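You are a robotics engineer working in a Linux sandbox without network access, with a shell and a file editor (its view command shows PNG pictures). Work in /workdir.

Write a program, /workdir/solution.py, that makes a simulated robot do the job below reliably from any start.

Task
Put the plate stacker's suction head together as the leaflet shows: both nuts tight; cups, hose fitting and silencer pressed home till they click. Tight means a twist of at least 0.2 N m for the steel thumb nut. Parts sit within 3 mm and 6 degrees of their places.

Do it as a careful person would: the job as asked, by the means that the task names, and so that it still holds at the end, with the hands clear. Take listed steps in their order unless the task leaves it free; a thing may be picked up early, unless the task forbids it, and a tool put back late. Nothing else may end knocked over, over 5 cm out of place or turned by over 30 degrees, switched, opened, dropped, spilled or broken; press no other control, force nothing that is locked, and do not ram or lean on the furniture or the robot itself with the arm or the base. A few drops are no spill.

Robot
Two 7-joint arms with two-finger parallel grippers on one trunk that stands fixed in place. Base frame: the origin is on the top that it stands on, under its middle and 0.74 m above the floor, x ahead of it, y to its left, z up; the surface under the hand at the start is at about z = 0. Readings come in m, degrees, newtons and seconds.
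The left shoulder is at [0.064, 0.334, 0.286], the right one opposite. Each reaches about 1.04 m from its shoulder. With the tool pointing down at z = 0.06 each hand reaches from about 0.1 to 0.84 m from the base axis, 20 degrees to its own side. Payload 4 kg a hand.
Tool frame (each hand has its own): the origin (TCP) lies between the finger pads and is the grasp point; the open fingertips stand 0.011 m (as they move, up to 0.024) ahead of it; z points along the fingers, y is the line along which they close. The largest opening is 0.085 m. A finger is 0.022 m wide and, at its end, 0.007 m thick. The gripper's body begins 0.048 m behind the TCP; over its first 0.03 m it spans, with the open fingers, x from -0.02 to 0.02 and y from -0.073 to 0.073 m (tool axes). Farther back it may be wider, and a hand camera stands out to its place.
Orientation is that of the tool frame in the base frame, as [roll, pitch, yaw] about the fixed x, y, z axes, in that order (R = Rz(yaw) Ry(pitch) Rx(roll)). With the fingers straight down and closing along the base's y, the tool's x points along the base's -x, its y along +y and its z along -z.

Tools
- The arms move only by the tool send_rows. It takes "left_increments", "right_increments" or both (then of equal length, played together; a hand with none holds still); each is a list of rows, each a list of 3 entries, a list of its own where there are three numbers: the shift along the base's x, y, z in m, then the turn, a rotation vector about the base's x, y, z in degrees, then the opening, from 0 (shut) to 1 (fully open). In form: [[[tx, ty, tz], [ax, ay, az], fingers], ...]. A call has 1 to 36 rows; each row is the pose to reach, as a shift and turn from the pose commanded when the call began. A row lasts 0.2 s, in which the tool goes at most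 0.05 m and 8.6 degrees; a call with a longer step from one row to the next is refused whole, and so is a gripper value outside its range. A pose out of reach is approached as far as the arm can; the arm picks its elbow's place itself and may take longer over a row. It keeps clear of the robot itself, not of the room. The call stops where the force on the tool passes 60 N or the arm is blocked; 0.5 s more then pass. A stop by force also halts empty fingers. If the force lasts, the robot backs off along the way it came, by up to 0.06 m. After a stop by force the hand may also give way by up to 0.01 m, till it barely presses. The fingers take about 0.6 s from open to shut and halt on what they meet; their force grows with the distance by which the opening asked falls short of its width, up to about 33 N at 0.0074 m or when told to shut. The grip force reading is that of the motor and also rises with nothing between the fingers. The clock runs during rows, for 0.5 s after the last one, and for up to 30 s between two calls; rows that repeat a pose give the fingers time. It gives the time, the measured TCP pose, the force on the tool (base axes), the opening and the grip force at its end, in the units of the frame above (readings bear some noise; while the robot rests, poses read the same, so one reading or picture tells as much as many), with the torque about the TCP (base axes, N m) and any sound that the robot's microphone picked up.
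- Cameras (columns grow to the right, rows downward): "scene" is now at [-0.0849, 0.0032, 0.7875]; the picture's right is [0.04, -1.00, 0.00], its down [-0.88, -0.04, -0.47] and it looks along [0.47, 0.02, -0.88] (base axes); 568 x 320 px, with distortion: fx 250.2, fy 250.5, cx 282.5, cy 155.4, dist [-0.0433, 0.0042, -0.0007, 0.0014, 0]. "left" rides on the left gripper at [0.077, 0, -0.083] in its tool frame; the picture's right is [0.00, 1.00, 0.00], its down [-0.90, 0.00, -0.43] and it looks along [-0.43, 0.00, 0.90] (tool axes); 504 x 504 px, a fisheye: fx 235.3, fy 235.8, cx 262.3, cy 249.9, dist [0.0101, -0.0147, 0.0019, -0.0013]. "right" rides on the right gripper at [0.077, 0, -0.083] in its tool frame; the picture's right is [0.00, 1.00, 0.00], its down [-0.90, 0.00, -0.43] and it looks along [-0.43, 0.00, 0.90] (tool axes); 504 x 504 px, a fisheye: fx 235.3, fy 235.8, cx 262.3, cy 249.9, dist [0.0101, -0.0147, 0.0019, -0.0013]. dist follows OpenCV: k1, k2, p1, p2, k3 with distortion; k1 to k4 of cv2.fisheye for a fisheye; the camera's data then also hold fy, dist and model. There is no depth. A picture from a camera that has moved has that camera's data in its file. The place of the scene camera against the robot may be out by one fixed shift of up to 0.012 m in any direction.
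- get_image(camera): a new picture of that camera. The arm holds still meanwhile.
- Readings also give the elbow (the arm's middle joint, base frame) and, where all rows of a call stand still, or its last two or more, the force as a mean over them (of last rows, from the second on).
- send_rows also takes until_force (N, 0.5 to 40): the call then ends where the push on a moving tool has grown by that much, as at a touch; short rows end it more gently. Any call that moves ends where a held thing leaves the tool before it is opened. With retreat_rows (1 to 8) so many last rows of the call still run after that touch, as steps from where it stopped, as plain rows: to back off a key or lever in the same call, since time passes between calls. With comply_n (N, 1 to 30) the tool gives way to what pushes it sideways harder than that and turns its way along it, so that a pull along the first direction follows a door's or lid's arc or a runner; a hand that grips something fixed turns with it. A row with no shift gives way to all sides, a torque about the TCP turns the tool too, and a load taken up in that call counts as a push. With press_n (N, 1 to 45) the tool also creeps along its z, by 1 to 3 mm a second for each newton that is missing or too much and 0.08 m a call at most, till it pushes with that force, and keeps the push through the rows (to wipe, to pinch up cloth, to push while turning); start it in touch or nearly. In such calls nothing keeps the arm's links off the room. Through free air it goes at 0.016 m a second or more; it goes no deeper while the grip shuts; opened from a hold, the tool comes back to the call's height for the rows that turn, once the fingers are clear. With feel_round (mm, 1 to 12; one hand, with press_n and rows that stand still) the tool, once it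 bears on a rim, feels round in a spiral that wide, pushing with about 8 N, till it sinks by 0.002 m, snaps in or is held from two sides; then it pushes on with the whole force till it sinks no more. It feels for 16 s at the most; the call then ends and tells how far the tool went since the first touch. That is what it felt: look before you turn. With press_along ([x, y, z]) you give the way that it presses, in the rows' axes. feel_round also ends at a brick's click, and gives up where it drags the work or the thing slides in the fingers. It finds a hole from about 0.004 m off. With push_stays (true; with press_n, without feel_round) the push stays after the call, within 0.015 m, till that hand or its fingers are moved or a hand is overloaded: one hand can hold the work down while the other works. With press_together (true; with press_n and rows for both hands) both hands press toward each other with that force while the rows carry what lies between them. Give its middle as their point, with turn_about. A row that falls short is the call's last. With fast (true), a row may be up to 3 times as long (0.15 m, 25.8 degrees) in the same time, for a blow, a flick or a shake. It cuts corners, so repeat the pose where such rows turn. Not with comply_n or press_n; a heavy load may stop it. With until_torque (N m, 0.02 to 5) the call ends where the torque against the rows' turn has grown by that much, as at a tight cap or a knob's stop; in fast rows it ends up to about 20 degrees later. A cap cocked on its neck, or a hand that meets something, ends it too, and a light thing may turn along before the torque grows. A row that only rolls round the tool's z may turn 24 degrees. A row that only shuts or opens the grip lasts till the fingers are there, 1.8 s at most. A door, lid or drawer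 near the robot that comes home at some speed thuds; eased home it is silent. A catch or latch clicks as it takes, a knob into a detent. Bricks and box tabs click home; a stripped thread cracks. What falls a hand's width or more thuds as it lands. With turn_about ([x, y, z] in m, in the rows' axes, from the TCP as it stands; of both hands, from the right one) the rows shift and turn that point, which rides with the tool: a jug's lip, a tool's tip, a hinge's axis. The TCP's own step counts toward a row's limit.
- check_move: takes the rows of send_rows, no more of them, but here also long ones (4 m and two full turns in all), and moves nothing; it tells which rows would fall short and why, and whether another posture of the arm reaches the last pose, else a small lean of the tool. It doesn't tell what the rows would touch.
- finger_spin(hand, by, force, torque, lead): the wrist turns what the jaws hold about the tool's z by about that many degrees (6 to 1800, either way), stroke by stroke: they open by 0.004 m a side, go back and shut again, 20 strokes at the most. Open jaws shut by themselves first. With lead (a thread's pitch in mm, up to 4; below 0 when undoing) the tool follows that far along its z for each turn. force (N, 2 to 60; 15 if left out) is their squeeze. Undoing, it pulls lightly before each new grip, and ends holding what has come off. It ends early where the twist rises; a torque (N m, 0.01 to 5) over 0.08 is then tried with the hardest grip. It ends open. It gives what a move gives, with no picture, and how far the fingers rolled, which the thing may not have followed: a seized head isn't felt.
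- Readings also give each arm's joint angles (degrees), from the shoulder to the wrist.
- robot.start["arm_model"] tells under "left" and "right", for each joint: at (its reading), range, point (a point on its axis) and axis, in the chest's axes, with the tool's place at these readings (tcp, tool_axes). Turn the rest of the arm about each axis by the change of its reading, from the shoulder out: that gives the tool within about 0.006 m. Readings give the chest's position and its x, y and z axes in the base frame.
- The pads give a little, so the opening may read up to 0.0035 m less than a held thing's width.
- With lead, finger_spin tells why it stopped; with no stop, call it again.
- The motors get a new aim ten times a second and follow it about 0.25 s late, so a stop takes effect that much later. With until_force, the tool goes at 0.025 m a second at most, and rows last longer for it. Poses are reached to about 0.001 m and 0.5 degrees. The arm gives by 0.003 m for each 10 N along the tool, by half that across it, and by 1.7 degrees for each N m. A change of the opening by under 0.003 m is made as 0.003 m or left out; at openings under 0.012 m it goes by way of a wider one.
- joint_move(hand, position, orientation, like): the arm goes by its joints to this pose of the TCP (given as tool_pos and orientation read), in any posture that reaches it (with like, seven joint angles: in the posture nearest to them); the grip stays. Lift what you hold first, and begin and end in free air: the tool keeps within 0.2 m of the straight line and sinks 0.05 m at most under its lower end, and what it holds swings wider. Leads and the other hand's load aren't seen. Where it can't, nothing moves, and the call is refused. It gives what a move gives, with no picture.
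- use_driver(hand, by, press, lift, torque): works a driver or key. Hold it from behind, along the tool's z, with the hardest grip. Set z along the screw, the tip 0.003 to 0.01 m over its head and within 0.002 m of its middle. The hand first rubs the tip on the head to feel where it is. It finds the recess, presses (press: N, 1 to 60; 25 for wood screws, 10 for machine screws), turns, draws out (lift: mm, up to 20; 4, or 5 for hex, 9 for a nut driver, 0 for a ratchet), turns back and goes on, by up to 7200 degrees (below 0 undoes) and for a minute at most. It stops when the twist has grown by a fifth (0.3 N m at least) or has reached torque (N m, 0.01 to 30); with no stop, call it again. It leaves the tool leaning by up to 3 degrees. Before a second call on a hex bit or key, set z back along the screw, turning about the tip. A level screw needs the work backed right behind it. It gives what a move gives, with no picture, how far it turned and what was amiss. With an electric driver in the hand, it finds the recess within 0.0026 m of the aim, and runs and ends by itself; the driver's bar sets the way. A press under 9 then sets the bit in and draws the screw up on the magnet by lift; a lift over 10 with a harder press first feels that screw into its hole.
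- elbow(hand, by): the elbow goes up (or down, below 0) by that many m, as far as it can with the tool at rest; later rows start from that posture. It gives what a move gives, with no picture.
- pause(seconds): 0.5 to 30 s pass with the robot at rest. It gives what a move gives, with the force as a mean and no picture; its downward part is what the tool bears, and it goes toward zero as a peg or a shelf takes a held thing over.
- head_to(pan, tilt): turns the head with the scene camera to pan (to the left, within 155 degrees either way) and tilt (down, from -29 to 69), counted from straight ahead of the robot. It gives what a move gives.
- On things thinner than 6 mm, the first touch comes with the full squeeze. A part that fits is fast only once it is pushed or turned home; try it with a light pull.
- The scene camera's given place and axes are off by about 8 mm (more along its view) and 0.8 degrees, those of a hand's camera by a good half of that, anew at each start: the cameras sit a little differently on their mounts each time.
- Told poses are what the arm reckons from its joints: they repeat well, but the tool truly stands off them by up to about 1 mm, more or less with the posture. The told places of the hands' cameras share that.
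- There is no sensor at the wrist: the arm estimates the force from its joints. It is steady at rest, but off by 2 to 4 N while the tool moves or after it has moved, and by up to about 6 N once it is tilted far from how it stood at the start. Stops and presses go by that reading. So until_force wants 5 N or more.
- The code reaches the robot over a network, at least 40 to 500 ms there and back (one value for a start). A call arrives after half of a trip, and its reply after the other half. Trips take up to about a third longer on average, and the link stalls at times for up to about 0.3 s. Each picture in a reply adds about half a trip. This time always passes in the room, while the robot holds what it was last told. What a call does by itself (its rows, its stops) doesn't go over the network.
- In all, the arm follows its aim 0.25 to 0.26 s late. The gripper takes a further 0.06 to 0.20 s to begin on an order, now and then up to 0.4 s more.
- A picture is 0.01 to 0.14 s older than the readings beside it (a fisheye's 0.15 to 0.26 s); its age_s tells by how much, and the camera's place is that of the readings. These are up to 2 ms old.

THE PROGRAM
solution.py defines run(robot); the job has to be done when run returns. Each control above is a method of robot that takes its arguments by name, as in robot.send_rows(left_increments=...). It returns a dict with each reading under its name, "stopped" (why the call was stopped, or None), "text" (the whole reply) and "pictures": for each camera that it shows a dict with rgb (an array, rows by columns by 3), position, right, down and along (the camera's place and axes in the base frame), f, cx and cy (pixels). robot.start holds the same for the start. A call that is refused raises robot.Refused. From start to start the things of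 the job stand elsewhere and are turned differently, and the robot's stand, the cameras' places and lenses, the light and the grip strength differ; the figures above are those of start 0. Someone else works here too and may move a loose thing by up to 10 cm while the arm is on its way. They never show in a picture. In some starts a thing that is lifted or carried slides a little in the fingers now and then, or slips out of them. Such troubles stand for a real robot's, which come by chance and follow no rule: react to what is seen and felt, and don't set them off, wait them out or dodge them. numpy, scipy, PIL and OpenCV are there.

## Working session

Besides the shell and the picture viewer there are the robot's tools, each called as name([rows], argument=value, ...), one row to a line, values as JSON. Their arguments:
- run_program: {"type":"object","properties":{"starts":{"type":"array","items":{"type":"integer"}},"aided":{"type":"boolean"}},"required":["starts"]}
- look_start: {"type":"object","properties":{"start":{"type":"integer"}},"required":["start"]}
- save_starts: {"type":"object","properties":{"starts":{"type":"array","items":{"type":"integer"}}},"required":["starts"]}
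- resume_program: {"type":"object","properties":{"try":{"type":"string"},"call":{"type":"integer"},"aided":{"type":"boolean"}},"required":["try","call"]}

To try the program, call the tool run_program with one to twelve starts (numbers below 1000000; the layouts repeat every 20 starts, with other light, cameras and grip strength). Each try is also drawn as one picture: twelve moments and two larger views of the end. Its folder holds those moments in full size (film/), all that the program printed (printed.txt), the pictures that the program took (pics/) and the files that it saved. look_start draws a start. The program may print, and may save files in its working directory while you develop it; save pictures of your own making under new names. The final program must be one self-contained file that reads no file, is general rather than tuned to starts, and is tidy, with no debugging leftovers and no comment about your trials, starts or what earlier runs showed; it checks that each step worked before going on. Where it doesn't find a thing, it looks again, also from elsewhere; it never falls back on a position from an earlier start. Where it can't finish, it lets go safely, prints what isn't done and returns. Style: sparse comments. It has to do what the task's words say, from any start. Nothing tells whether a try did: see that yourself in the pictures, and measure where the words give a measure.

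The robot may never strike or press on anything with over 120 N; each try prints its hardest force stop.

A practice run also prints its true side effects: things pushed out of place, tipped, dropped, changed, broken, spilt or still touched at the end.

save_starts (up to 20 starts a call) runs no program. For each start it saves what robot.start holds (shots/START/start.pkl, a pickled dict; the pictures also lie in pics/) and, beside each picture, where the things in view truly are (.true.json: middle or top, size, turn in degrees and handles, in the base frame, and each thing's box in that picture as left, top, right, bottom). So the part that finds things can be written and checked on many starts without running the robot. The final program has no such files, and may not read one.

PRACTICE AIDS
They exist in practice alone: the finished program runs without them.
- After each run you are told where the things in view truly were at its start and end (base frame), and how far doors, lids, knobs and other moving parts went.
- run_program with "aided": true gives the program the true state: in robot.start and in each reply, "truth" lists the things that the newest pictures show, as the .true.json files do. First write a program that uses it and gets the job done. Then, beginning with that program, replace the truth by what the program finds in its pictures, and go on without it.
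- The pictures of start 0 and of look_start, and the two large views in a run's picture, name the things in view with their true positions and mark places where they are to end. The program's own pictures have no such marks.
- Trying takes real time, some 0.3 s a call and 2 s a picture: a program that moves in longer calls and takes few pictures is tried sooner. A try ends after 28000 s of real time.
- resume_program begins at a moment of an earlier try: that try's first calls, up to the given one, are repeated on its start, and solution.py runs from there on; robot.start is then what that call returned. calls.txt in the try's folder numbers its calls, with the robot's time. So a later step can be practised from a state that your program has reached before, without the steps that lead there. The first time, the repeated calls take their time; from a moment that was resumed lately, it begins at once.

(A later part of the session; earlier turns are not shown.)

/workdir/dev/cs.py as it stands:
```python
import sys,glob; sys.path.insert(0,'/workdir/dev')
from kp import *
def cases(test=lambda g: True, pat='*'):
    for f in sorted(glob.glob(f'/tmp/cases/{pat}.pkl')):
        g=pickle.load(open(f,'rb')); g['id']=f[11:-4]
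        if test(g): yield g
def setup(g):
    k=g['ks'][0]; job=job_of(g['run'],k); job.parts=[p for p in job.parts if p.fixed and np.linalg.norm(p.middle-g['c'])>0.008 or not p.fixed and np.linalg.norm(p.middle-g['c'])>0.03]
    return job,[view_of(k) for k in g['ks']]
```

run_program(starts=[600,601,602,603,604,605,606,607,608,609,610,611])

```text
start 600: the program ran to its end; ended at 1897 s after 698 calls; force stops 0; side effects: none; picture: runs/027_start600/film.png
truly, at the start (base frame, m): guide bush middle [0.324, 0.254, 0.009], turned -140.0 degrees; plunger stem middle [0.294, 0.203, 0.039], turned -90.0 degrees; guide bush middle [0.381, -0.035, 0.016], turned 134.0 degrees; plunger stem middle [0.294, 0.161, 0.039], turned -90.0 degrees; guide bush middle [0.137, 0.033, 0.016], turned 156.0 degrees; plunger stem middle [0.294, 0.119, 0.039], turned -90.0 degrees; guide bush middle [0.277, 0.3, 0.016], turned -57.0 degrees; plunger stem middle [0.294, 0.077, 0.039], turned -90.0 degrees; dust filter middle [0.406, -0.159, 0.019], turned 51.0 degrees; keeper plate middle [0.39, 0.12, 0.015], turned -90.0 degrees; suction cup middle [0.248, -0.357, 0.031], turned -90.0 degrees; suction cup middle [0.248, -0.399, 0.031], turned -90.0 degrees; suction cup middle [0.248, -0.441, 0.031], turned -90.0 degrees; suction cup middle [0.248, -0.483, 0.031], turned -90.0 degrees; steel thumb nut middle [0.116, -0.448, 0.008], turned -152.0 degrees; steel thumb nut middle [0.402, -0.34, 0.008], turned -108.0 degrees
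truly, at the end (base frame, m): plunger stem middle [0.273, -0.176, 0.068], turned 180.0 degrees; plunger stem middle [0.273, -0.104, 0.068], turned -75.0 degrees; plunger stem middle [0.307, -0.177, 0.068], turned -74.0 degrees; keeper plate middle [0.29, -0.14, 0.069], turned -91.0 degrees; suction cup middle [0.307, -0.104, 0.102], turned -135.0 degrees; suction cup middle [0.307, -0.177, 0.102], turned 45.0 degrees; suction cup middle [0.273, -0.104, 0.102], turned 150.0 degrees; suction cup middle [0.273, -0.176, 0.102], turned 60.0 degrees; steel thumb nut middle [0.29, -0.218, 0.08], turned -87.0 degrees; steel thumb nut middle [0.29, -0.062, 0.08], turned -44.0 degrees; hose fitting middle [0.29, -0.021, 0.058], turned 112.0 degrees; silencer middle [0.29, -0.259, 0.062], turned -58.0 degrees
thumb nut: it is not where it was seen
thumb nut: the fingers did not close on it
suction cup: it slipped out of the fingers
suction cup: it slipped out of the fingers
The suction head is assembled.

start 601: the program ran to its end; ended at 1769 s after 660 calls; force stops 0; side effects: none; picture: runs/027_start601/film.png
truly, at the start (base frame, m): guide bush middle [0.112, 0.015, 0.016], turned -148.0 degrees; plunger stem middle [0.294, 0.103, 0.039], turned -90.0 degrees; guide bush middle [0.166, -0.242, 0.016], turned 144.0 degrees; plunger stem middle [0.294, 0.061, 0.039], turned -90.0 degrees; guide bush middle [0.248, 0.175, 0.016], turned -37.0 degrees; plunger stem middle [0.294, 0.019, 0.039], turned -90.0 degrees; guide bush middle [0.387, -0.179, 0.016], turned -23.0 degrees; plunger stem middle [0.294, -0.023, 0.039], turned -90.0 degrees; dust filter middle [0.472, -0.493, 0.019], turned -94.0 degrees; keeper plate middle [0.39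, 0.02, 0.015], turned -90.0 degrees; suction cup middle [0.26, -0.455, 0.031], turned -96.0 degrees; suction cup middle [0.248, -0.499, 0.031], turned -90.0 degrees; suction cup middle [0.248, -0.541, 0.031], turned -90.0 degrees; suction cup middle [0.248, -0.583, 0.031], turned -90.0 degrees; steel thumb nut middle [0.484, -0.419, 0.008], turned -74.0 degrees; steel thumb nut middle [0.277, -0.666, 0.008], turned 83.0 degrees
truly, at the end (base frame, m): guide bush middle [0.273, -0.204, 0.045], turned 172.0 degrees; plunger stem middle [0.273, -0.275, 0.068], turned 180.0 degrees; plunger stem middle [0.273, -0.204, 0.068], turned -150.0 degrees; guide bush middle [0.273, -0.276, 0.045], turned -67.0 degrees; plunger stem middle [0.307, -0.276, 0.068], turned -165.0 degrees; plunger stem middle [0.307, -0.204, 0.068], turned -135.0 degrees; keeper plate middle [0.289, -0.24, 0.069], turned -90.0 degrees; suction cup middle [0.307, -0.204, 0.102], turned -157.0 degrees; suction cup middle [0.307, -0.276, 0.102], turned 15.0 degrees; suction cup middle [0.273, -0.204, 0.102], turned -30.0 degrees; suction cup middle [0.273, -0.275, 0.102], turned -90.0 degrees; steel thumb nut middle [0.29, -0.162, 0.08], turned -104.0 degrees; steel thumb nut middle [0.29, -0.318, 0.08], turned 101.0 degrees; hose fitting middle [0.29, -0.121, 0.058], turned -111.0 degrees; silencer middle [0.29, -0.359, 0.062], turned -59.0 degrees; small positive plate middle [0.305, 0.728, 0.058], turned 90.0 degrees
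guide bush: the fingers did not close on it
thumb nut: it is not where it was seen
thumb nut: it slipped out of the fingers
The suction head is assembled.

start 602: the program ran to its end; ended at 1475 s after 551 calls; force stops 0; side effects: none; picture: runs/027_start602/film.png
truly, at the start (base frame, m): guide bush middle [0.337, 0.045, 0.024], turned -88.0 degrees; plunger stem middle [0.294, 0.403, 0.039], turned -90.0 degrees; guide bush middle [0.381, 0.147, 0.016], turned -7.0 degrees; plunger stem middle [0.294, 0.361, 0.039], turned -90.0 degrees; guide bush middle [0.072, 0.227, 0.016], turned 50.0 degrees; plunger stem middle [0.294, 0.319, 0.039], turned -90.0 degrees; guide bush middle [0.181, 0.236, 0.016], turned 77.0 degrees; plunger stem middle [0.294, 0.277, 0.039], turned -90.0 degrees; dust filter middle [0.144, -0.224, 0.019], turned 153.0 degrees; keeper plate middle [0.39, 0.32, 0.015], turned -90.0 degrees; suction cup middle [0.248, -0.157, 0.031], turned -90.0 degrees; suction cup middle [0.248, -0.199, 0.031], turned -90.0 degrees; suction cup middle [0.248, -0.241, 0.031], turned -90.0 degrees; suction cup middle [0.264, -0.284, 0.031], turned -91.0 degrees; steel thumb nut middle [0.444, -0.254, 0.008], turned -159.0 degrees; steel thumb nut middle [0.09, -0.234, 0.008], turned 47.0 degrees
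truly, at the end (base frame, m): guide bush middle [0.307, 0.024, 0.045], turned -53.0 degrees; plunger stem middle [0.307, 0.024, 0.068], turned -45.0 degrees; keeper plate middle [0.289, 0.06, 0.069], turned -90.0 degrees; suction cup middle [0.307, 0.097, 0.102], turned -90.0 degrees; suction cup middle [0.307, 0.024, 0.102], turned -45.0 degrees; suction cup middle [0.273, 0.096, 0.102], turned 0.0 degrees; suction cup middle [0.273, 0.024, 0.102], turned -120.0 degrees; steel thumb nut middle [0.29, -0.018, 0.08], turned -125.0 degrees; steel thumb nut middle [0.29, 0.138, 0.08], turned 117.0 degrees; hose fitting middle [0.29, 0.179, 0.058], turned 68.0 degrees; silencer middle [0.29, -0.059, 0.062], turned -54.0 degrees
guide bush: it slipped out of the fingers
keeper plate: it slipped out of the fingers
thumb nut: the fingers did not close on it
The suction head is assembled.

start 603: the program ran to its end; ended at 1545 s after 530 calls; force stops 0; side effects: none; picture: runs/027_start603/film.png
truly, at the start (base frame, m): guide bush middle [0.153, 0.022, 0.016], turned -80.0 degrees; plunger stem middle [0.294, 0.203, 0.039], turned -90.0 degrees; guide bush middle [0.168, -0.078, 0.016], turned 171.0 degrees; plunger stem middle [0.294, 0.161, 0.039], turned -90.0 degrees; guide bush middle [0.433, -0.036, 0.016], turned 55.0 degrees; plunger stem middle [0.294, 0.119, 0.039], turned -90.0 degrees; guide bush middle [0.337, -0.016, 0.024], turned 82.0 degrees; plunger stem middle [0.294, 0.077, 0.039], turned -90.0 degrees; dust filter middle [0.167, -0.195, 0.019], turned 36.0 degrees; keeper plate middle [0.39, 0.12, 0.015], turned -90.0 degrees; suction cup middle [0.248, -0.357, 0.031], turned -90.0 degrees; suction cup middle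 [0.248, -0.399, 0.031], turned -90.0 degrees; suction cup middle [0.248, -0.441, 0.031], turned -90.0 degrees; suction cup middle [0.248, -0.483, 0.031], turned -90.0 degrees; steel thumb nut middle [0.462, -0.102, 0.008], turned 102.0 degrees; steel thumb nut middle [0.361, -0.405, 0.008], turned 124.0 degrees
truly, at the end (base frame, m): plunger stem middle [0.273, -0.104, 0.068], turned -150.0 degrees; guide bush middle [0.307, -0.104, 0.045], turned -171.0 degrees; plunger stem middle [0.307, -0.105, 0.068], turned -119.0 degrees; keeper plate middle [0.29, -0.141, 0.069], turned -90.0 degrees; suction cup middle [0.307, -0.105, 0.102], turned -15.0 degrees; suction cup middle [0.308, -0.177, 0.102], turned -90.0 degrees; suction cup middle [0.273, -0.104, 0.102], turned 165.0 degrees; suction cup middle [0.273, -0.177, 0.102], turned 0.0 degrees; steel thumb nut middle [0.29, -0.062, 0.08], turned 46.0 degrees; steel thumb nut middle [0.29, -0.218, 0.08], turned 174.0 degrees; hose fitting middle [0.29, -0.021, 0.058], turned 97.0 degrees; silencer middle [0.29, -0.259, 0.062], turned -143.0 degrees
keeper plate: it slipped out of the fingers
The suction head is assembled.

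start 604: the program ran to its end; ended at 1665 s after 568 calls; force stops 0; side effects: none; picture: runs/027_start604/film.png
truly, at the start (base frame, m): guide bush middle [0.304, 0.217, 0.013], turned -135.0 degrees; plunger stem middle [0.294, 0.403, 0.039], turned -90.0 degrees; guide bush middle [0.174, 0.126, 0.016], turned -122.0 degrees; plunger stem middle [0.294, 0.361, 0.039], turned -90.0 degrees; guide bush middle [0.39, 0.161, 0.016], turned 34.0 degrees; plunger stem middle [0.294, 0.319, 0.039], turned -90.0 degrees; guide bush middle [0.39, 0.485, 0.016], turned -122.0 degrees; plunger stem middle [0.294, 0.277, 0.039], turned -90.0 degrees; dust filter middle [0.356, -0.126, 0.019], turned 102.0 degrees; keeper plate middle [0.39, 0.32, 0.015], turned -90.0 degrees; suction cup middle [0.248, -0.157, 0.031], turned -90.0 degrees; suction cup middle [0.248, -0.199, 0.031], turned -90.0 degrees; suction cup middle [0.248, -0.241, 0.031], turned -90.0 degrees; suction cup middle [0.248, -0.283, 0.031], turned -90.0 degrees; steel thumb nut middle [0.497, -0.232, 0.008], turned -168.0 degrees; steel thumb nut middle [0.184, -0.004, 0.008], turned -33.0 degrees
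truly, at the end (base frame, m): plunger stem middle [0.273, 0.024, 0.068], turned -120.0 degrees; plunger stem middle [0.273, 0.096, 0.068], turned -45.0 degrees; keeper plate middle [0.29, 0.059, 0.069], turned -90.0 degrees; suction cup middle [0.307, 0.095, 0.102], turned -45.0 degrees; suction cup middle [0.307, 0.024, 0.102], turned -45.0 degrees; suction cup middle [0.273, 0.096, 0.102], turned -135.0 degrees; suction cup middle [0.273, 0.024, 0.102], turned -120.0 degrees; steel thumb nut middle [0.29, -0.018, 0.08], turned -123.0 degrees; steel thumb nut middle [0.29, 0.138, 0.08], turned -64.0 degrees; hose fitting middle [0.29, 0.179, 0.058], turned 68.0 degrees; silencer middle [0.29, -0.059, 0.062], turned -105.0 degrees
The suction head is assembled.

start 605: the program ran to its end; ended at 1768 s after 678 calls; force stops 0; side effects: none; picture: runs/027_start605/film.png
truly, at the start (base frame, m): guide bush middle [0.189, 0.161, 0.016], turned -175.0 degrees; plunger stem middle [0.294, 0.403, 0.039], turned -90.0 degrees; guide bush middle [0.332, 0.464, 0.016], turned 125.0 degrees; plunger stem middle [0.294, 0.361, 0.039], turned -90.0 degrees; guide bush middle [0.373, 0.122, 0.016], turned -31.0 degrees; plunger stem middle [0.294, 0.319, 0.039], turned -90.0 degrees; guide bush middle [0.379, 0.191, 0.016], turned 37.0 degrees; plunger stem middle [0.294, 0.277, 0.039], turned -90.0 degrees; dust filter middle [0.482, -0.187, 0.019], turned 21.0 degrees; keeper plate middle [0.39, 0.32, 0.015], turned -90.0 degrees; suction cup middle [0.248, -0.157, 0.031], turned -90.0 degrees; suction cup middle [0.248, -0.199, 0.031], turned -90.0 degrees; suction cup middle [0.248, -0.241, 0.031], turned -90.0 degrees; suction cup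 middle [0.248, -0.283, 0.031], turned -90.0 degrees; steel thumb nut middle [0.478, 0.072, 0.008], turned -40.0 degrees; steel thumb nut middle [0.406, -0.028, 0.008], turned -64.0 degrees
truly, at the end (base frame, m): plunger stem middle [0.273, 0.024, 0.068], turned -165.0 degrees; plunger stem middle [0.307, 0.024, 0.068], turned -73.0 degrees; keeper plate middle [0.289, 0.06, 0.069], turned -90.0 degrees; suction cup middle [0.308, 0.096, 0.102], turned -90.0 degrees; suction cup middle [0.307, 0.024, 0.102], turned -90.0 degrees; suction cup middle [0.273, 0.096, 0.102], turned 0.0 degrees; suction cup middle [0.273, 0.024, 0.102], turned -30.0 degrees; steel thumb nut middle [0.29, 0.138, 0.08], turned -58.0 degrees; steel thumb nut middle [0.29, -0.018, 0.08], turned -109.0 degrees; hose fitting middle [0.29, 0.179, 0.058], turned -159.0 degrees; silencer middle [0.29, -0.059, 0.062], turned -76.0 degrees
guide bush: it slipped out of the fingers
thumb nut: it slipped out of the fingers
thumb nut: it slipped out of the fingers
thumb nut: the fingers did not close on it
hose fitting: it slipped out of the fingers
The suction head is assembled.

start 606: the program ran to its end; ended at 1314 s after 467 calls; force stops 0; side effects: none; picture: runs/027_start606/film.png
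truly, at the start (base frame, m): guide bush middle [0.283, 0.258, 0.016], turned -139.0 degrees; plunger stem middle [0.244, 0.353, 0.039], turned -90.0 degrees; guide bush middle [0.118, 0.25, 0.016], turned 117.0 degrees; plunger stem middle [0.244, 0.311, 0.039], turned -90.0 degrees; guide bush middle [0.093, 0.013, 0.016], turned 117.0 degrees; plunger stem middle [0.244, 0.269, 0.039], turned -90.0 degrees; guide bush middle [0.435, 0.202, 0.016], turned 124.0 degrees; plunger stem middle [0.244, 0.227, 0.039], turned -90.0 degrees; dust filter middle [0.358, -0.248, 0.019], turned -53.0 degrees; keeper plate middle [0.34, 0.27, 0.015], turned -90.0 degrees; suction cup middle [0.198, -0.207, 0.031], turned -90.0 degrees; suction cup middle [0.198, -0.249, 0.031], turned -90.0 degrees; suction cup middle [0.198, -0.291, 0.031], turned -90.0 degrees; suction cup middle [0.198, -0.333, 0.031], turned -90.0 degrees; steel thumb nut middle [0.147, -0.386, 0.008], turned 85.0 degrees; steel thumb nut middle [0.381, -0.079, 0.008], turned 139.0 degrees
truly, at the end (base frame, m): keeper plate middle [0.24, 0.011, 0.069], turned -90.0 degrees; suction cup middle [0.257, 0.046, 0.102], turned -105.0 degrees; suction cup middle [0.257, -0.026, 0.102], turned -105.0 degrees; suction cup middle [0.223, 0.046, 0.102], turned -135.0 degrees; suction cup middle [0.223, -0.026, 0.102], turned -135.0 degrees; steel thumb nut middle [0.24, -0.068, 0.08], turned 132.0 degrees; steel thumb nut middle [0.24, 0.088, 0.08], turned 130.0 degrees; hose fitting middle [0.24, 0.129, 0.058], turned 67.0 degrees; silencer middle [0.24, -0.109, 0.062], turned -28.0 degrees
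The suction head is assembled.

start 607: the program ran to its end; ended at 1971 s after 660 calls; force stops 0; side effects: none; picture: runs/027_start607/film.png
truly, at the start (base frame, m): guide bush middle [0.12, -0.14, 0.009], turned 109.0 degrees; plunger stem middle [0.194, 0.103, 0.039], turned -90.0 degrees; guide bush middle [-0.005, -0.084, 0.016], turned 87.0 degrees; plunger stem middle [0.194, 0.061, 0.039], turned -90.0 degrees; guide bush middle [0.141, -0.219, 0.024], turned -82.0 degrees; plunger stem middle [0.194, 0.019, 0.039], turned -90.0 degrees; guide bush middle [0.054, -0.195, 0.016], turned -111.0 degrees; plunger stem middle [0.194, -0.023, 0.039], turned -90.0 degrees; dust filter middle [0.324, -0.168, 0.019], turned 149.0 degrees; keeper plate middle [0.29, 0.02, 0.015], turned -90.0 degrees; suction cup middle [0.166, -0.455, 0.031], turned -92.0 degrees; suction cup middle [0.148, -0.499, 0.031], turned -90.0 degrees; suction cup middle [0.148, -0.541, 0.031], turned -90.0 degrees; suction cup middle [0.162, -0.586, 0.031], turned -86.0 degrees; steel thumb nut middle [-0.009, -0.229, 0.008], turned 27.0 degrees; steel thumb nut middle [0.059, -0.588, 0.008], turned -114.0 degrees
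truly, at the end (base frame, m): guide bush middle [0.207, -0.276, 0.045], turned 158.0 degrees; guide bush middle [0.207, -0.204, 0.045], turned -53.0 degrees; plunger stem middle [0.207, -0.276, 0.068], turned -90.0 degrees; plunger stem middle [0.207, -0.204, 0.068], turned -120.0 degrees; keeper plate middle [0.19, -0.24, 0.069], turned -90.0 degrees; suction cup middle [0.207, -0.204, 0.102], turned 134.0 degrees; suction cup middle [0.207, -0.276, 0.102], turned 135.0 degrees; suction cup middle [0.173, -0.205, 0.102], turned -45.0 degrees; suction cup middle [0.173, -0.277, 0.102], turned -178.0 degrees; steel thumb nut middle [0.19, -0.162, 0.08], turned -37.0 degrees; steel thumb nut middle [0.19, -0.318, 0.08], turned -24.0 degrees; hose fitting middle [0.19, -0.121, 0.058], turned 82.0 degrees; silencer middle [0.19, -0.359, 0.062], turned -60.0 degrees
thumb nut: there is no clear way for the left arm
thumb nut: there is no clear way for the left arm
thumb nut: there is no clear way for the left arm
thumb nut: there is no clear way for the left arm
The suction head is assembled.

start 608: the program ran to its end; ended at 1409 s after 458 calls; force stops 0; side effects: none; picture: runs/027_start608/film.png
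truly, at the start (base frame, m): guide bush middle [0.039, 0.211, 0.016], turned 52.0 degrees; plunger stem middle [0.244, 0.353, 0.039], turned -90.0 degrees; guide bush middle [0.371, 0.088, 0.016], turned 144.0 degrees; plunger stem middle [0.244, 0.311, 0.039], turned -90.0 degrees; guide bush middle [0.13, 0.043, 0.016], turned 36.0 degrees; plunger stem middle [0.244, 0.269, 0.039], turned -90.0 degrees; guide bush middle [0.32, 0.058, 0.016], turned -145.0 degrees; plunger stem middle [0.244, 0.227, 0.039], turned -90.0 degrees; dust filter middle [0.331, -0.102, 0.019], turned 153.0 degrees; keeper plate middle [0.34, 0.27, 0.015], turned -90.0 degrees; suction cup middle [0.198, -0.207, 0.031], turned -90.0 degrees; suction cup middle [0.198, -0.249, 0.031], turned -90.0 degrees; suction cup middle [0.198, -0.291, 0.031], turned -90.0 degrees; suction cup middle [0.198, -0.333, 0.031], turned -90.0 degrees; steel thumb nut middle [0.479, -0.347, 0.008], turned -76.0 degrees; steel thumb nut middle [0.317, -0.266, 0.008], turned -156.0 degrees
truly, at the end (base frame, m): guide bush middle [0.258, -0.026, 0.045], turned -24.0 degrees; plunger stem middle [0.257, -0.026, 0.068], turned -60.0 degrees; plunger stem middle [0.257, 0.046, 0.068], turned -75.0 degrees; keeper plate middle [0.24, 0.01, 0.069], turned -90.0 degrees; suction cup middle [0.257, 0.046, 0.102], turned -105.0 degrees; suction cup middle [0.257, -0.026, 0.102], turned -105.0 degrees; suction cup middle [0.223, 0.046, 0.102], turned -135.0 degrees; suction cup middle [0.223, -0.026, 0.102], turned -135.0 degrees; steel thumb nut middle [0.24, -0.068, 0.08], turned -86.0 degrees; steel thumb nut middle [0.24, 0.088, 0.08], turned -168.0 degrees; hose fitting middle [0.24, 0.129, 0.058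], turned 66.0 degrees; silencer middle [0.24, -0.109, 0.062], turned -46.0 degrees
The suction head is assembled.

start 609: the program ran to its end; ended at 1616 s after 606 calls; force stops 0; side effects: none; picture: runs/027_start609/film.png
truly, at the start (base frame, m): guide bush middle [0.14, -0.097, 0.016], turned 139.0 degrees; plunger stem middle [0.294, 0.153, 0.039], turned -90.0 degrees; guide bush middle [0.457, -0.05, 0.016], turned -79.0 degrees; plunger stem middle [0.294, 0.111, 0.039], turned -90.0 degrees; guide bush middle [0.181, 0.022, 0.016], turned -90.0 degrees; plunger stem middle [0.294, 0.069, 0.039], turned -90.0 degrees; guide bush middle [0.135, 0.093, 0.016], turned -84.0 degrees; plunger stem middle [0.294, 0.027, 0.039], turned -90.0 degrees; dust filter middle [0.331, -0.598, 0.019], turned -136.0 degrees; keeper plate middle [0.39, 0.07, 0.015], turned -90.0 degrees; suction cup middle [0.248, -0.407, 0.031], turned -90.0 degrees; suction cup middle [0.248, -0.449, 0.031], turned -90.0 degrees; suction cup middle [0.248, -0.491, 0.031], turned -90.0 degrees; suction cup middle [0.248, -0.533, 0.031], turned -90.0 degrees; steel thumb nut middle [0.447, -0.502, 0.008], turned -111.0 degrees; steel thumb nut middle [0.407, -0.343, 0.008], turned 25.0 degrees
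truly, at the end (base frame, m): keeper plate middle [0.29, -0.19, 0.069], turned -90.0 degrees; suction cup middle [0.307, -0.154, 0.102], turned -61.0 degrees; suction cup middle [0.308, -0.227, 0.102], turned 0.0 degrees; suction cup middle [0.273, -0.153, 0.102], turned 45.0 degrees; suction cup middle [0.273, -0.225, 0.102], turned 45.0 degrees; steel thumb nut middle [0.29, -0.268, 0.08], turned -143.0 degrees; steel thumb nut middle [0.29, -0.112, 0.08], turned 85.0 degrees; hose fitting middle [0.29, -0.071, 0.058], turned 81.0 degrees; silencer middle [0.29, -0.309, 0.062], turned -30.0 degrees
dust filter: it slipped out of the fingers
guide bush: it is not where it was seen
guide bush: it slipped out of the fingers
The suction head is assembled.

start 610: the program ran to its end; ended at 1506 s after 515 calls; force stops 0; side effects: none; picture: runs/027_start610/film.png
truly, at the start (base frame, m): guide bush middle [0.038, 0.249, 0.016], turned -35.0 degrees; plunger stem middle [0.244, 0.253, 0.039], turned -90.0 degrees; guide bush middle [0.35, -0.007, 0.016], turned -96.0 degrees; plunger stem middle [0.244, 0.211, 0.039], turned -90.0 degrees; guide bush middle [0.433, 0.01, 0.016], turned -39.0 degrees; plunger stem middle [0.244, 0.169, 0.039], turned -90.0 degrees; guide bush middle [0.347, -0.059, 0.016], turned 100.0 degrees; plunger stem middle [0.244, 0.127, 0.039], turned -90.0 degrees; dust filter middle [0.435, -0.233, 0.019], turned -154.0 degrees; keeper plate middle [0.34, 0.17, 0.015], turned -90.0 degrees; suction cup middle [0.198, -0.307, 0.031], turned -90.0 degrees; suction cup middle [0.198, -0.349, 0.031], turned -90.0 degrees; suction cup middle [0.198, -0.391, 0.031], turned -90.0 degrees; suction cup middle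 [0.198, -0.433, 0.031], turned -90.0 degrees; steel thumb nut middle [0.102, -0.247, 0.008], turned -8.0 degrees; steel thumb nut middle [0.367, -0.12, 0.008], turned -133.0 degrees
truly, at the end (base frame, m): plunger stem middle [0.223, -0.126, 0.068], turned -45.0 degrees; guide bush middle [0.258, -0.125, 0.045], turned -113.0 degrees; plunger stem middle [0.223, -0.054, 0.068], turned -60.0 degrees; plunger stem middle [0.257, -0.125, 0.068], turned -75.0 degrees; guide bush middle [0.257, -0.054, 0.045], turned 100.0 degrees; plunger stem middle [0.257, -0.054, 0.068], turned -90.0 degrees; keeper plate middle [0.239, -0.089, 0.069], turned -90.0 degrees; suction cup middle [0.257, -0.054, 0.102], turned -120.0 degrees; suction cup middle [0.257, -0.125, 0.102], turned -120.0 degrees; suction cup middle [0.223, -0.054, 0.102], turned -75.0 degrees; suction cup middle [0.223, -0.126, 0.102], turned -60.0 degrees; steel thumb nut middle [0.24, -0.168, 0.08], turned -17.0 degrees; steel thumb nut middle [0.24, -0.012, 0.08], turned -157.0 degrees; hose fitting middle [0.24, 0.029, 0.058], turned 68.0 degrees; silencer middle [0.24, -0.209, 0.062], turned -30.0 degrees; red bus bar middle [0.16, 0.93, 0.008], turned -90.0 degrees
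thumb nut: it is not where it was seen
The suction head is assembled.

start 611: the program ran to its end; ended at 1734 s after 632 calls; force stops 0; side effects: none; picture: runs/027_start611/film.png
truly, at the start (base frame, m): guide bush middle [0.058, 0.255, 0.016], turned 179.0 degrees; plunger stem middle [0.244, 0.353, 0.039], turned -90.0 degrees; guide bush middle [0.309, 0.05, 0.009], turned -88.0 degrees; plunger stem middle [0.244, 0.311, 0.039], turned -90.0 degrees; guide bush middle [0.143, 0.12, 0.016], turned -44.0 degrees; plunger stem middle [0.244, 0.269, 0.039], turned -90.0 degrees; guide bush middle [0.42, 0.114, 0.016], turned -135.0 degrees; plunger stem middle [0.244, 0.227, 0.039], turned -90.0 degrees; dust filter middle [0.049, -0.245, 0.019], turned -127.0 degrees; keeper plate middle [0.34, 0.27, 0.015], turned -90.0 degrees; suction cup middle [0.198, -0.207, 0.031], turned -90.0 degrees; suction cup middle [0.198, -0.249, 0.031], turned -90.0 degrees; suction cup middle [0.198, -0.291, 0.031], turned -90.0 degrees; suction cup middle [0.198, -0.333, 0.031], turned -90.0 degrees; steel thumb nut middle [0.392, -0.012, 0.008], turned 166.0 degrees; steel thumb nut middle [0.403, -0.338, 0.008], turned -130.0 degrees
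truly, at the end (base frame, m): plunger stem middle [0.223, -0.026, 0.068], turned -90.0 degrees; guide bush middle [0.256, -0.026, 0.045], turned -34.0 degrees; keeper plate middle [0.24, 0.011, 0.069], turned -90.0 degrees; suction cup middle [0.257, 0.046, 0.102], turned -105.0 degrees; suction cup middle [0.257, -0.026, 0.102], turned -105.0 degrees; suction cup middle [0.223, 0.046, 0.102], turned -30.0 degrees; suction cup middle [0.223, -0.026, 0.102], turned -61.0 degrees; steel thumb nut middle [0.24, 0.088, 0.08], turned 153.0 degrees; steel thumb nut middle [0.24, -0.068, 0.08], turned 176.0 degrees; hose fitting middle [0.24, 0.129, 0.058], turned -172.0 degrees; silencer middle [0.24, -0.109, 0.062], turned -48.0 degrees
guide bush: it slipped out of the fingers
guide bush: it slipped out of the fingers
guide bush: it slipped out of the fingers
thumb nut: it slipped out of the fingers
hose fitting: it slipped out of the fingers
The suction head is assembled.
```

View /workdir/runs/027_start607/film.png

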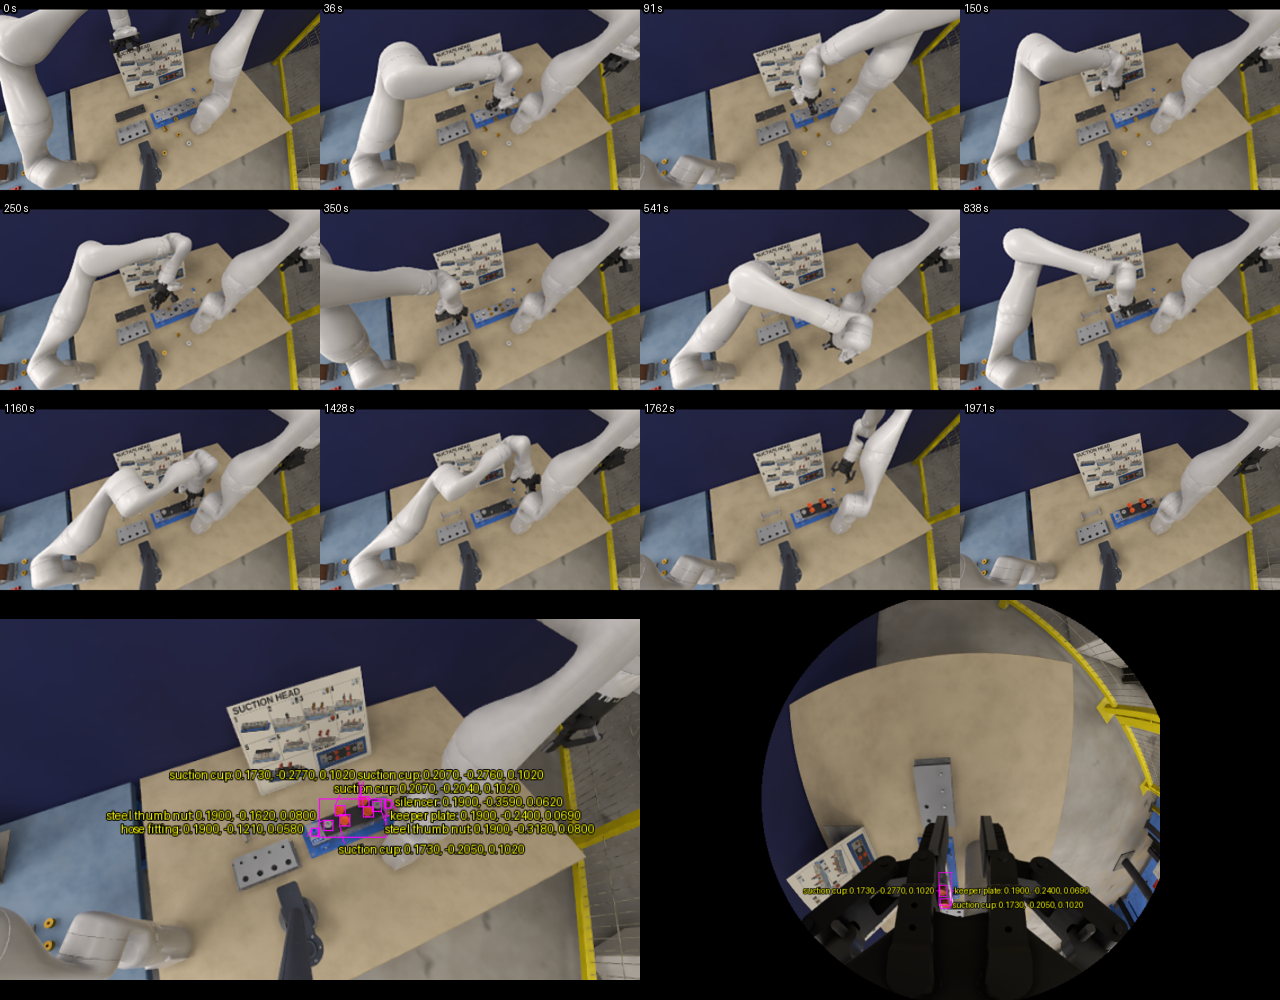

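```bash
cd /workdir; cp solution.py dev/solution_027.py; head -c 1500 runs/027_start607/calls.txt; ls runs/027_start607; cat dev/audit.py | head -30
```

```text
1 3.2 s joint_move
2 6.4 s joint_move
3 9.4 s joint_move
4 12.2 s joint_move
5 15.0 s joint_move
6 15.2 s get_image
7 19.2 s joint_move
8 23.5 s joint_move
9 26.9 s send_rows
10 30.4 s send_rows
11 33.7 s send_rows
12 35.4 s send_rows
13 36.4 s send_rows
14 36.7 s get_image
15 42.2 s joint_move
16 44.0 s joint_move
17 45.0 s send_rows
18 45.3 s get_image
19 50.9 s joint_move
20 51.9 s send_rows
21 52.1 s get_image
22 55.0 s joint_move
23 56.0 s send_rows
24 56.2 s get_image
25 62.7 s joint_move
26 66.0 s joint_move
27 69.5 s joint_move
28 77.3 s joint_move
29 85.0 s joint_move
30 86.0 s send_rows
31 86.3 s get_image
32 91.4 s joint_move
33 92.4 s send_rows
34 92.7 s get_image
35 98.9 s joint_move
36 99.9 s send_rows
37 100.2 s get_image
38 103.9 s joint_move
39 104.9 s send_rows
40 105.2 s get_image
41 127.5 s send_rows
42 131.3 s joint_move
43 134.9 s joint_move
44 138.4 s joint_move
45 142.3 s joint_move
46 142.5 s get_image
47 145.2 s joint_move
48 146.4 s send_rows
49 149.2 s send_rows
50 150.4 s send_rows
51 151.8 s send_rows
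52 153.5 s send_rows
53 155.2 s joint_move
54 155.5 s get_image
55 157.0 s send_rows
56 160.4 s send_rows
57 162.1 s send_rows
58 163.8 s send_rows
59 164.1 s get_image
60 167.9 s joint_move
61 169.2 s joint_move
62 170.4 s send_rows
63 170.7 s get_image
64 172.8 s joint_move
65 174.1 s send_rows
66 176.8 s send_rows
67 178.0 s send_rows
68 179.2 s send_rows
69 181.0 s send_rows
70 182.3 s joint_move
71 184.4 s joint_move
72 184.7 s get_image
73 186calls.txt
film
film.png
pics
printed.txt
solution.py
import glob,re,sys
for f in sorted(glob.glob(f'/workdir/runs/{sys.argv[1]}_*/log.txt')):
    out=[]
    for sec in open(f).read().split('\n== ')[1:]:
        name=sec.split(' [')[0]
        if name in('suction cup','hose fitting','silencer'):
            m=[re.search(r"F\[.*?, (-?[\d.]+)\]",l)[1] for l in sec.split('\n') if 'snap' in l]
            out.append(name.split()[-1][:3]+':'+(','.join(x[:-2] for x in m) or 'NOSNAP'))
        if name=='thumb nut':
            m=re.findall(r"finger_sp.*?(twist)?[^\n]*?'fingers rolled': '(-?[\d.]+)'",sec)
            L=[l for l in sec.split('\n') if 'finger_sp' in l]
            out.append('nut:'+' '.join(re.search(r"rolled': '(-?\d+)",l)[1]+'T'*('twist' in l) for l in L))
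        heard=set(re.findall(r"'heard': '([^']*)'",sec))-{'snap'}
        if heard: out.append(f'{name}{heard}')
    print(f.split('/')[-2][9:],' | '.join(out))
```

```bash
cd /workdir; cat dev/fake.py; ls dev; grep -n "nut" runs/020_start7/log.txt | head; grep -l "no clear way" runs/*/log.txt runs/*/printed.txt
```

```text
import sys,pickle,numpy as np,time
sys.path.insert(0,'/workdir'); sys.path.insert(0,'/workdir/dev')
from solution import *
class Fake:
    Refused=RuntimeError
    def __init__(s,n): s.start=pickle.load(open(f'/workdir/shots/{n}/start.pkl','rb'))
def cell(n,xy):
    c=Cell(Fake(n)); c.set_station(Pose((*xy,0))); return c
from builtins import print
audit.py
base.py
brief.py
cases.py
cases2.py
colours.py
cs.py
drop_main.py
ed.py
fake.py
fit1.py
fit2.py
fit3.py
fit4.py
geo.py
he0_left.npy
he0_right.npy
ins.py
kp.py
log_main.py
mont.py
par.sh
phys2_main.py
phys3_main.py
phys_main.py
plane.py
plate_main.py
side.py
simple.py
solution_027.py
src_018
src_020
src_021
src_022
src_023
src_024
src_025
src_026
src_027
survey_main.py
sv.py
t_516.py
t_cup.py
t_det.py
t_drag.py
t_drop.py
t_drop2.py
t_ex.py
t_ex2.py
t_ex3.py
t_ex4.py
t_ex5.py
t_ex6.py
t_f.py
t_flow.py
t_g.py
t_hand.py
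t_id.py
t_id2.py
t_lab.py
t_leaf.py
t_leaf2.py
t_map.py
t_ph.py
t_ph2.py
t_ph3.py
t_ph4.py
t_pl.py
t_pl2.py
t_plan.py
t_plan2.py
t_rack.py
t_rough.py
x_main.py
17:station [190.4, -240.1, -0.0] [[0.0, 0.0, 0.4], [-0.1, -0.9, 0.7]] Counter({'plunger stem': 4, 'guide bush': 4, 'suction cup': 2, 'keeper plate': 1, 'thumb nut': 1, 'dust filter': 1, 'hose fitting': 1})
250:== thumb nut [0.0, 78.0, 80.0] cpu 43
254:   measured thumb nut [-198.3, 10.3, 7.9] tilt 0 share 0.79 truth-belief [-1.0, 0.7, 0.1] tilt 0
268:   measured thumb nut [124.1, 125.4, 7.5] tilt 0 share 0.78 truth-belief [-0.5, -0.3, 0.5] tilt 0
298:== thumb nut [0.0, -78.0, 80.0] cpu 49
309:   measured thumb nut [-130.9, -349.4, 7.6] tilt 0 share 0.79 truth-belief [-0.4, 1.4, 0.4] tilt 0
323:   measured thumb nut [123.9, 127.2, 7.6] tilt 0 share 0.75 truth-belief [-0.3, -0.2, 0.4] tilt 0
330:!! thumb nut: it slipped out of the fingers
342:   measured thumb nut [191.8, 118.1, 7.7] tilt 0 share 0.43 truth-belief [-3.1, 3.0, 4.3] tilt 90
346:   measured thumb nut [192.6, 116.8, 7.8] tilt 0 share 0.26 truth-belief [-3.9, 4.3, 4.2] tilt 90
runs/018_start3/log.txt
runs/018_start7/log.txt
runs/019_start3/log.txt
runs/020_start14/log.txt
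runs/022_start107/log.txt
runs/022_start112/log.txt
runs/023_start207/log.txt
runs/008_start11/printed.txt
runs/008_start4/printed.txt
runs/008_start6/printed.txt
runs/008_start7/printed.txt
runs/018_start3/printed.txt
runs/018_start7/printed.txt
runs/019_start3/printed.txt
runs/020_start14/printed.txt
runs/023_start207/printed.txt
runs/027_start607/printed.txt
```

```bash
cd /workdir; for r in 023_start207 022_start107 022_start112 020_start14; do echo "#### $r"; grep -n -B7 -A4 "no clear way" runs/$r/log.txt | cut -c1-170 | head -50; done; cat dev/t_flow.py | head -70
```

```text
#### 023_start207
219-  c228 t465 l send_rows  p[0.4, -0.4, 85.4] F[-0.0, 1.0, -1.0] w62.4 
220-  c229 t466 l send_rows  p[0.6, -0.5, 135.9] F[-1.0, 1.0, -2.0] w62.4 
221-  c230 pic 42 left
222-   shows True 0.82 [0.9, -0.5, -0.1] truth-belief [0.8, -0.3, 0.0] tilt 0
223-== thumb nut [0.0, 78.0, 80.0] cpu 53
224-   plan left seat tilt 0 short 0.0 low 4.5 open 39 cost 2.0
225-  c231 t468 l send_rows  p[0.5, -0.5, 135.4] F[-1.0, 1.0, -2.0] w39.1 
226:!! thumb nut: there is no clear way for the left arm
227-  c232 t473 l send_rows  p[0.0, -0.8, 175.5] F[0.0, -1.0, -1.0] w39.1 
228-  c234 t481 l send_rows  p[46.3, -1.0, 133.5] F[0.0, 0.0, -0.0] w85.2 
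229-  c235 pic 43 left
230-   scanned [0.5, -0.5, 0.0] [(' nut', [-200.0, 11.0, 8.0])]
#### 022_start107
427-  c490 t1147 l send_rows  p[-0.5, -0.8, 87.6] F[2.0, -3.0, -0.0] w62.0 
428-  c491 t1149 l send_rows  p[-0.0, -0.8, 135.5] F[1.0, -1.0, -2.0] w62.0 
429-  c492 pic 92 left
430-   shows True 0.91 [-0.5, -1.1, -0.6] truth-belief [-1.2, -1.2, -0.0] tilt 0
431-== thumb nut [0.0, 78.0, 80.0] cpu 156
432-   plan left seat tilt 0 short 0.0 low 4.5 open 39 cost 2.5
433-  c493 t1151 l send_rows  p[0.1, -0.9, 134.9] F[1.0, -1.0, -2.0] w39.2 
434:!! thumb nut: there is no clear way for the left arm
435-  c494 t1154 l send_rows  p[-0.3, -0.4, 175.1] F[0.0, -0.0, -2.0] w39.2 
436-  c496 t1162 l send_rows  p[42.6, -2.0, 141.1] F[1.0, -2.0, -1.0] w84.8 
437-  c497 pic 93 left
438-  c499 pic 94 left
--
468-   scanned [-198.9, 10.2, 0.0] [(' nut', [-198.0, 10.0, 8.0])]
469-  c543 pic 105 left
470-  c548 pic 106 left
471-  c550 pic 107 left
472-   examined thumb nut [-198.6, 10.4, 7.8] -> ('thumb nut', [-198.6, 10.4, 7.8], 'tilt', 0, '') truth-belief [-0.7, 0.4, 0.2] tilt 0
473-   plan left seat tilt 0 short 0.0 low 4.5 open 39 cost 2.3
474-  c551 t1304 l send_rows  p[-176.7, 46.2, 97.2] F[2.0, 0.0, -0.0] w39.2 
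475:!! thumb nut: there is no clear way for the left arm
476-  c552 t1307 l send_rows  p[-176.7, 46.4, 137.4] F[1.0, -1.0, -2.0] w39.2 
477-  c555 t1324 l send_rows  p[-148.0, 63.5, 142.9] F[3.0, -1.0, -2.0] w85.2 
478-  c556 pic 108 left
479-   scanned [-176.7, 46.2, 0.0] [(' nut', [-199.0, 10.0, 8.0])]
#### 022_start112
48-  c65 pic 18 right
49-  c70 pic 19 right
50-  c76 pic 20 left
51-   examined dust filter [-343.6, -161.4, 10.8] -> ('dust filter', [-343.8, -161.4, 11.4], 'tilt', 91, 'askew') truth-belief [0.1, 0.3, -0.4] tilt 90
52-   scanned [-299.4, -101.7, 0.0] [('lter', [-344.0, -161.0, 11.0])]
53-   plan left stage tilt 90 short 0.0 low 20.5 open 36 cost 1.5 onward 3.8 to [-159.8, 65.6, 11.0] [ 0.5 -0.9  0. ]
54-  c77 t172 l send_rows  p[-310.0, -142.7, 95.4] F[-2.0, 0.0, -0.0] w36.4 
55:!! dust filter: there is no clear way for the left arm
56-  c78 t174 l send_rows  p[-310.1, -142.3, 135.4] F[2.0, -1.0, 2.0] w36.4 
57-  c80 t185 l send_rows  p[-237.8, -101.2, 148.1] F[-1.0, -0.0, -1.0] w85.3 
58-  c81 pic 21 left
59-   scanned [-310.0, -142.7, 0.0] [('lter', [-344.0, -161.0, 11.0])]
#### 020_start14
478-  c458 t1325 r send_rows {'press_n': 18} p[-16.6, -35.9, 127.7] F[-3.0, -1.0, 19.0] w27.6 {'heard': 'snap', 'stops so far': '1, the hardest at 60 N'}
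479-  c459 t1327 r send_rows  p[-16.6, -35.9, 127.7] F[-0.0, -0.0, 2.0] w33.6 {'stops so far': '1, the hardest at 60 N'}
480-  c460 t1328 r send_rows  p[-16.7, -36.3, 172.1] F[-1.0, -1.0, 1.0] w33.6 {'stops so far': '1, the hardest at 60 N'}
481-  c461 pic 76 right
482-   shows True 0.64 [0.2, -0.1, 0.9] truth-belief [-0.9, 0.3, -0.0] tilt 0
483-== hose fitting [0.0, 119.0, 39.5] cpu 56
484-   plan right seat tilt 30 short 0.0 low 15.3 open 31 cost 4.0
485:!! hose fitting: there is no clear way for the right arm
486-  c462 t1333 r send_rows  p[-16.5, -36.7, 211.9] F[-3.0, -2.0, 1.0] w33.6 {'stops so far': '1, the hardest at 60 N'}
487-  c463 t1339 r joint_mov  p[-58.2, 27.3, 160.0] F[-1.0, -1.0, 2.0] w33.6 {'stops so far': '1, the hardest at 60 N'}
488-  c464 t1341 r send_rows  p[-58.1, 27.3, 160.0] F[-1.0, -1.0, 2.0] w84.7 {'stops so far': '1, the hardest at 60 N'}
489-  c465 pic 77 right
490-   plan right seat tilt 30 short 0.0 low 15.3 open 31 cost 5.5
491-  c466 t1343 r send_rows  p[-57.6, 28.1, 159.7] F[-1.0, -1.0, 2.0] w30.8 {'stops so far': '1, the hardest at 60 N'}
492:!! hose fitting: there is no clear way for the right arm
493-  c467 t1346 r send_rows  p[-58.1, 27.5, 200.3] F[-2.0, -0.0, -0.0] w30.8 {'stops so far': '1, the hardest at 60 N'}
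494-  c468 t1348 r joint_mov  p[-99.1, 92.2, 159.0] F[-0.0, -2.0, 2.0] w30.4 {'stops so far': '1, the hardest at 60 N'}
495-  c469 t1349 r send_rows  p[-98.9, 92.0, 159.3] F[-0.0, -2.0, 2.0] w85.1 {'stops so far': '1, the hardest at 60 N'}
496-  c470 pic 78 right
"""Smoke test of choose/scan/examine/dropped_in with saved views in place of looks."""
import sys; sys.path.insert(0,'/workdir/dev')
from cs import *
for id in sys.argv[1:]:
    g=pickle.load(open(f'/tmp/cases/{id}.pkl','rb')); kind=K[g['name']]; job,views=setup(g)
    for p in job.parts: p.sure=p.fixed
    if kind is PLATE: job.shadow=[]; job.parts=[p for p in job.parts if p.kind is not PLATE]
    n=[0]
    def look_at(point,distance,avoid=(),slant=0):
        n[0]+=1; print('  look',np.round(job.station.local(point)*1e3),slant,[(a.side,round(c,1),round(angle((a.chain.pose(q)*a.mount).p-point,EZ))) for a in job.arms for q,c in [job.vantage(a,point,distance,avoid,slant)]])
        if n[0]>8: raise SystemExit
        return view_of(g['ks'][n[0]%len(g['ks'])])
    job.look_at=look_at; job.failed=[Pose()]; job.parts=[p for p in job.parts if p.fixed or p.kind is not kind]
    seat=[s for s in SEATS if s.kind is kind][-1]
    print(id,g['name'],g['tilt'],job.dropped_in(seat,g['c']+(0.02,0.01,0.1)))
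    plan,part=job.choose(seat,g['c']); print(plan.aim,np.round((part.middle-g['c'])*1e3,1),angle(part.pose.axis,EZ),part.sure,part.askew)
```

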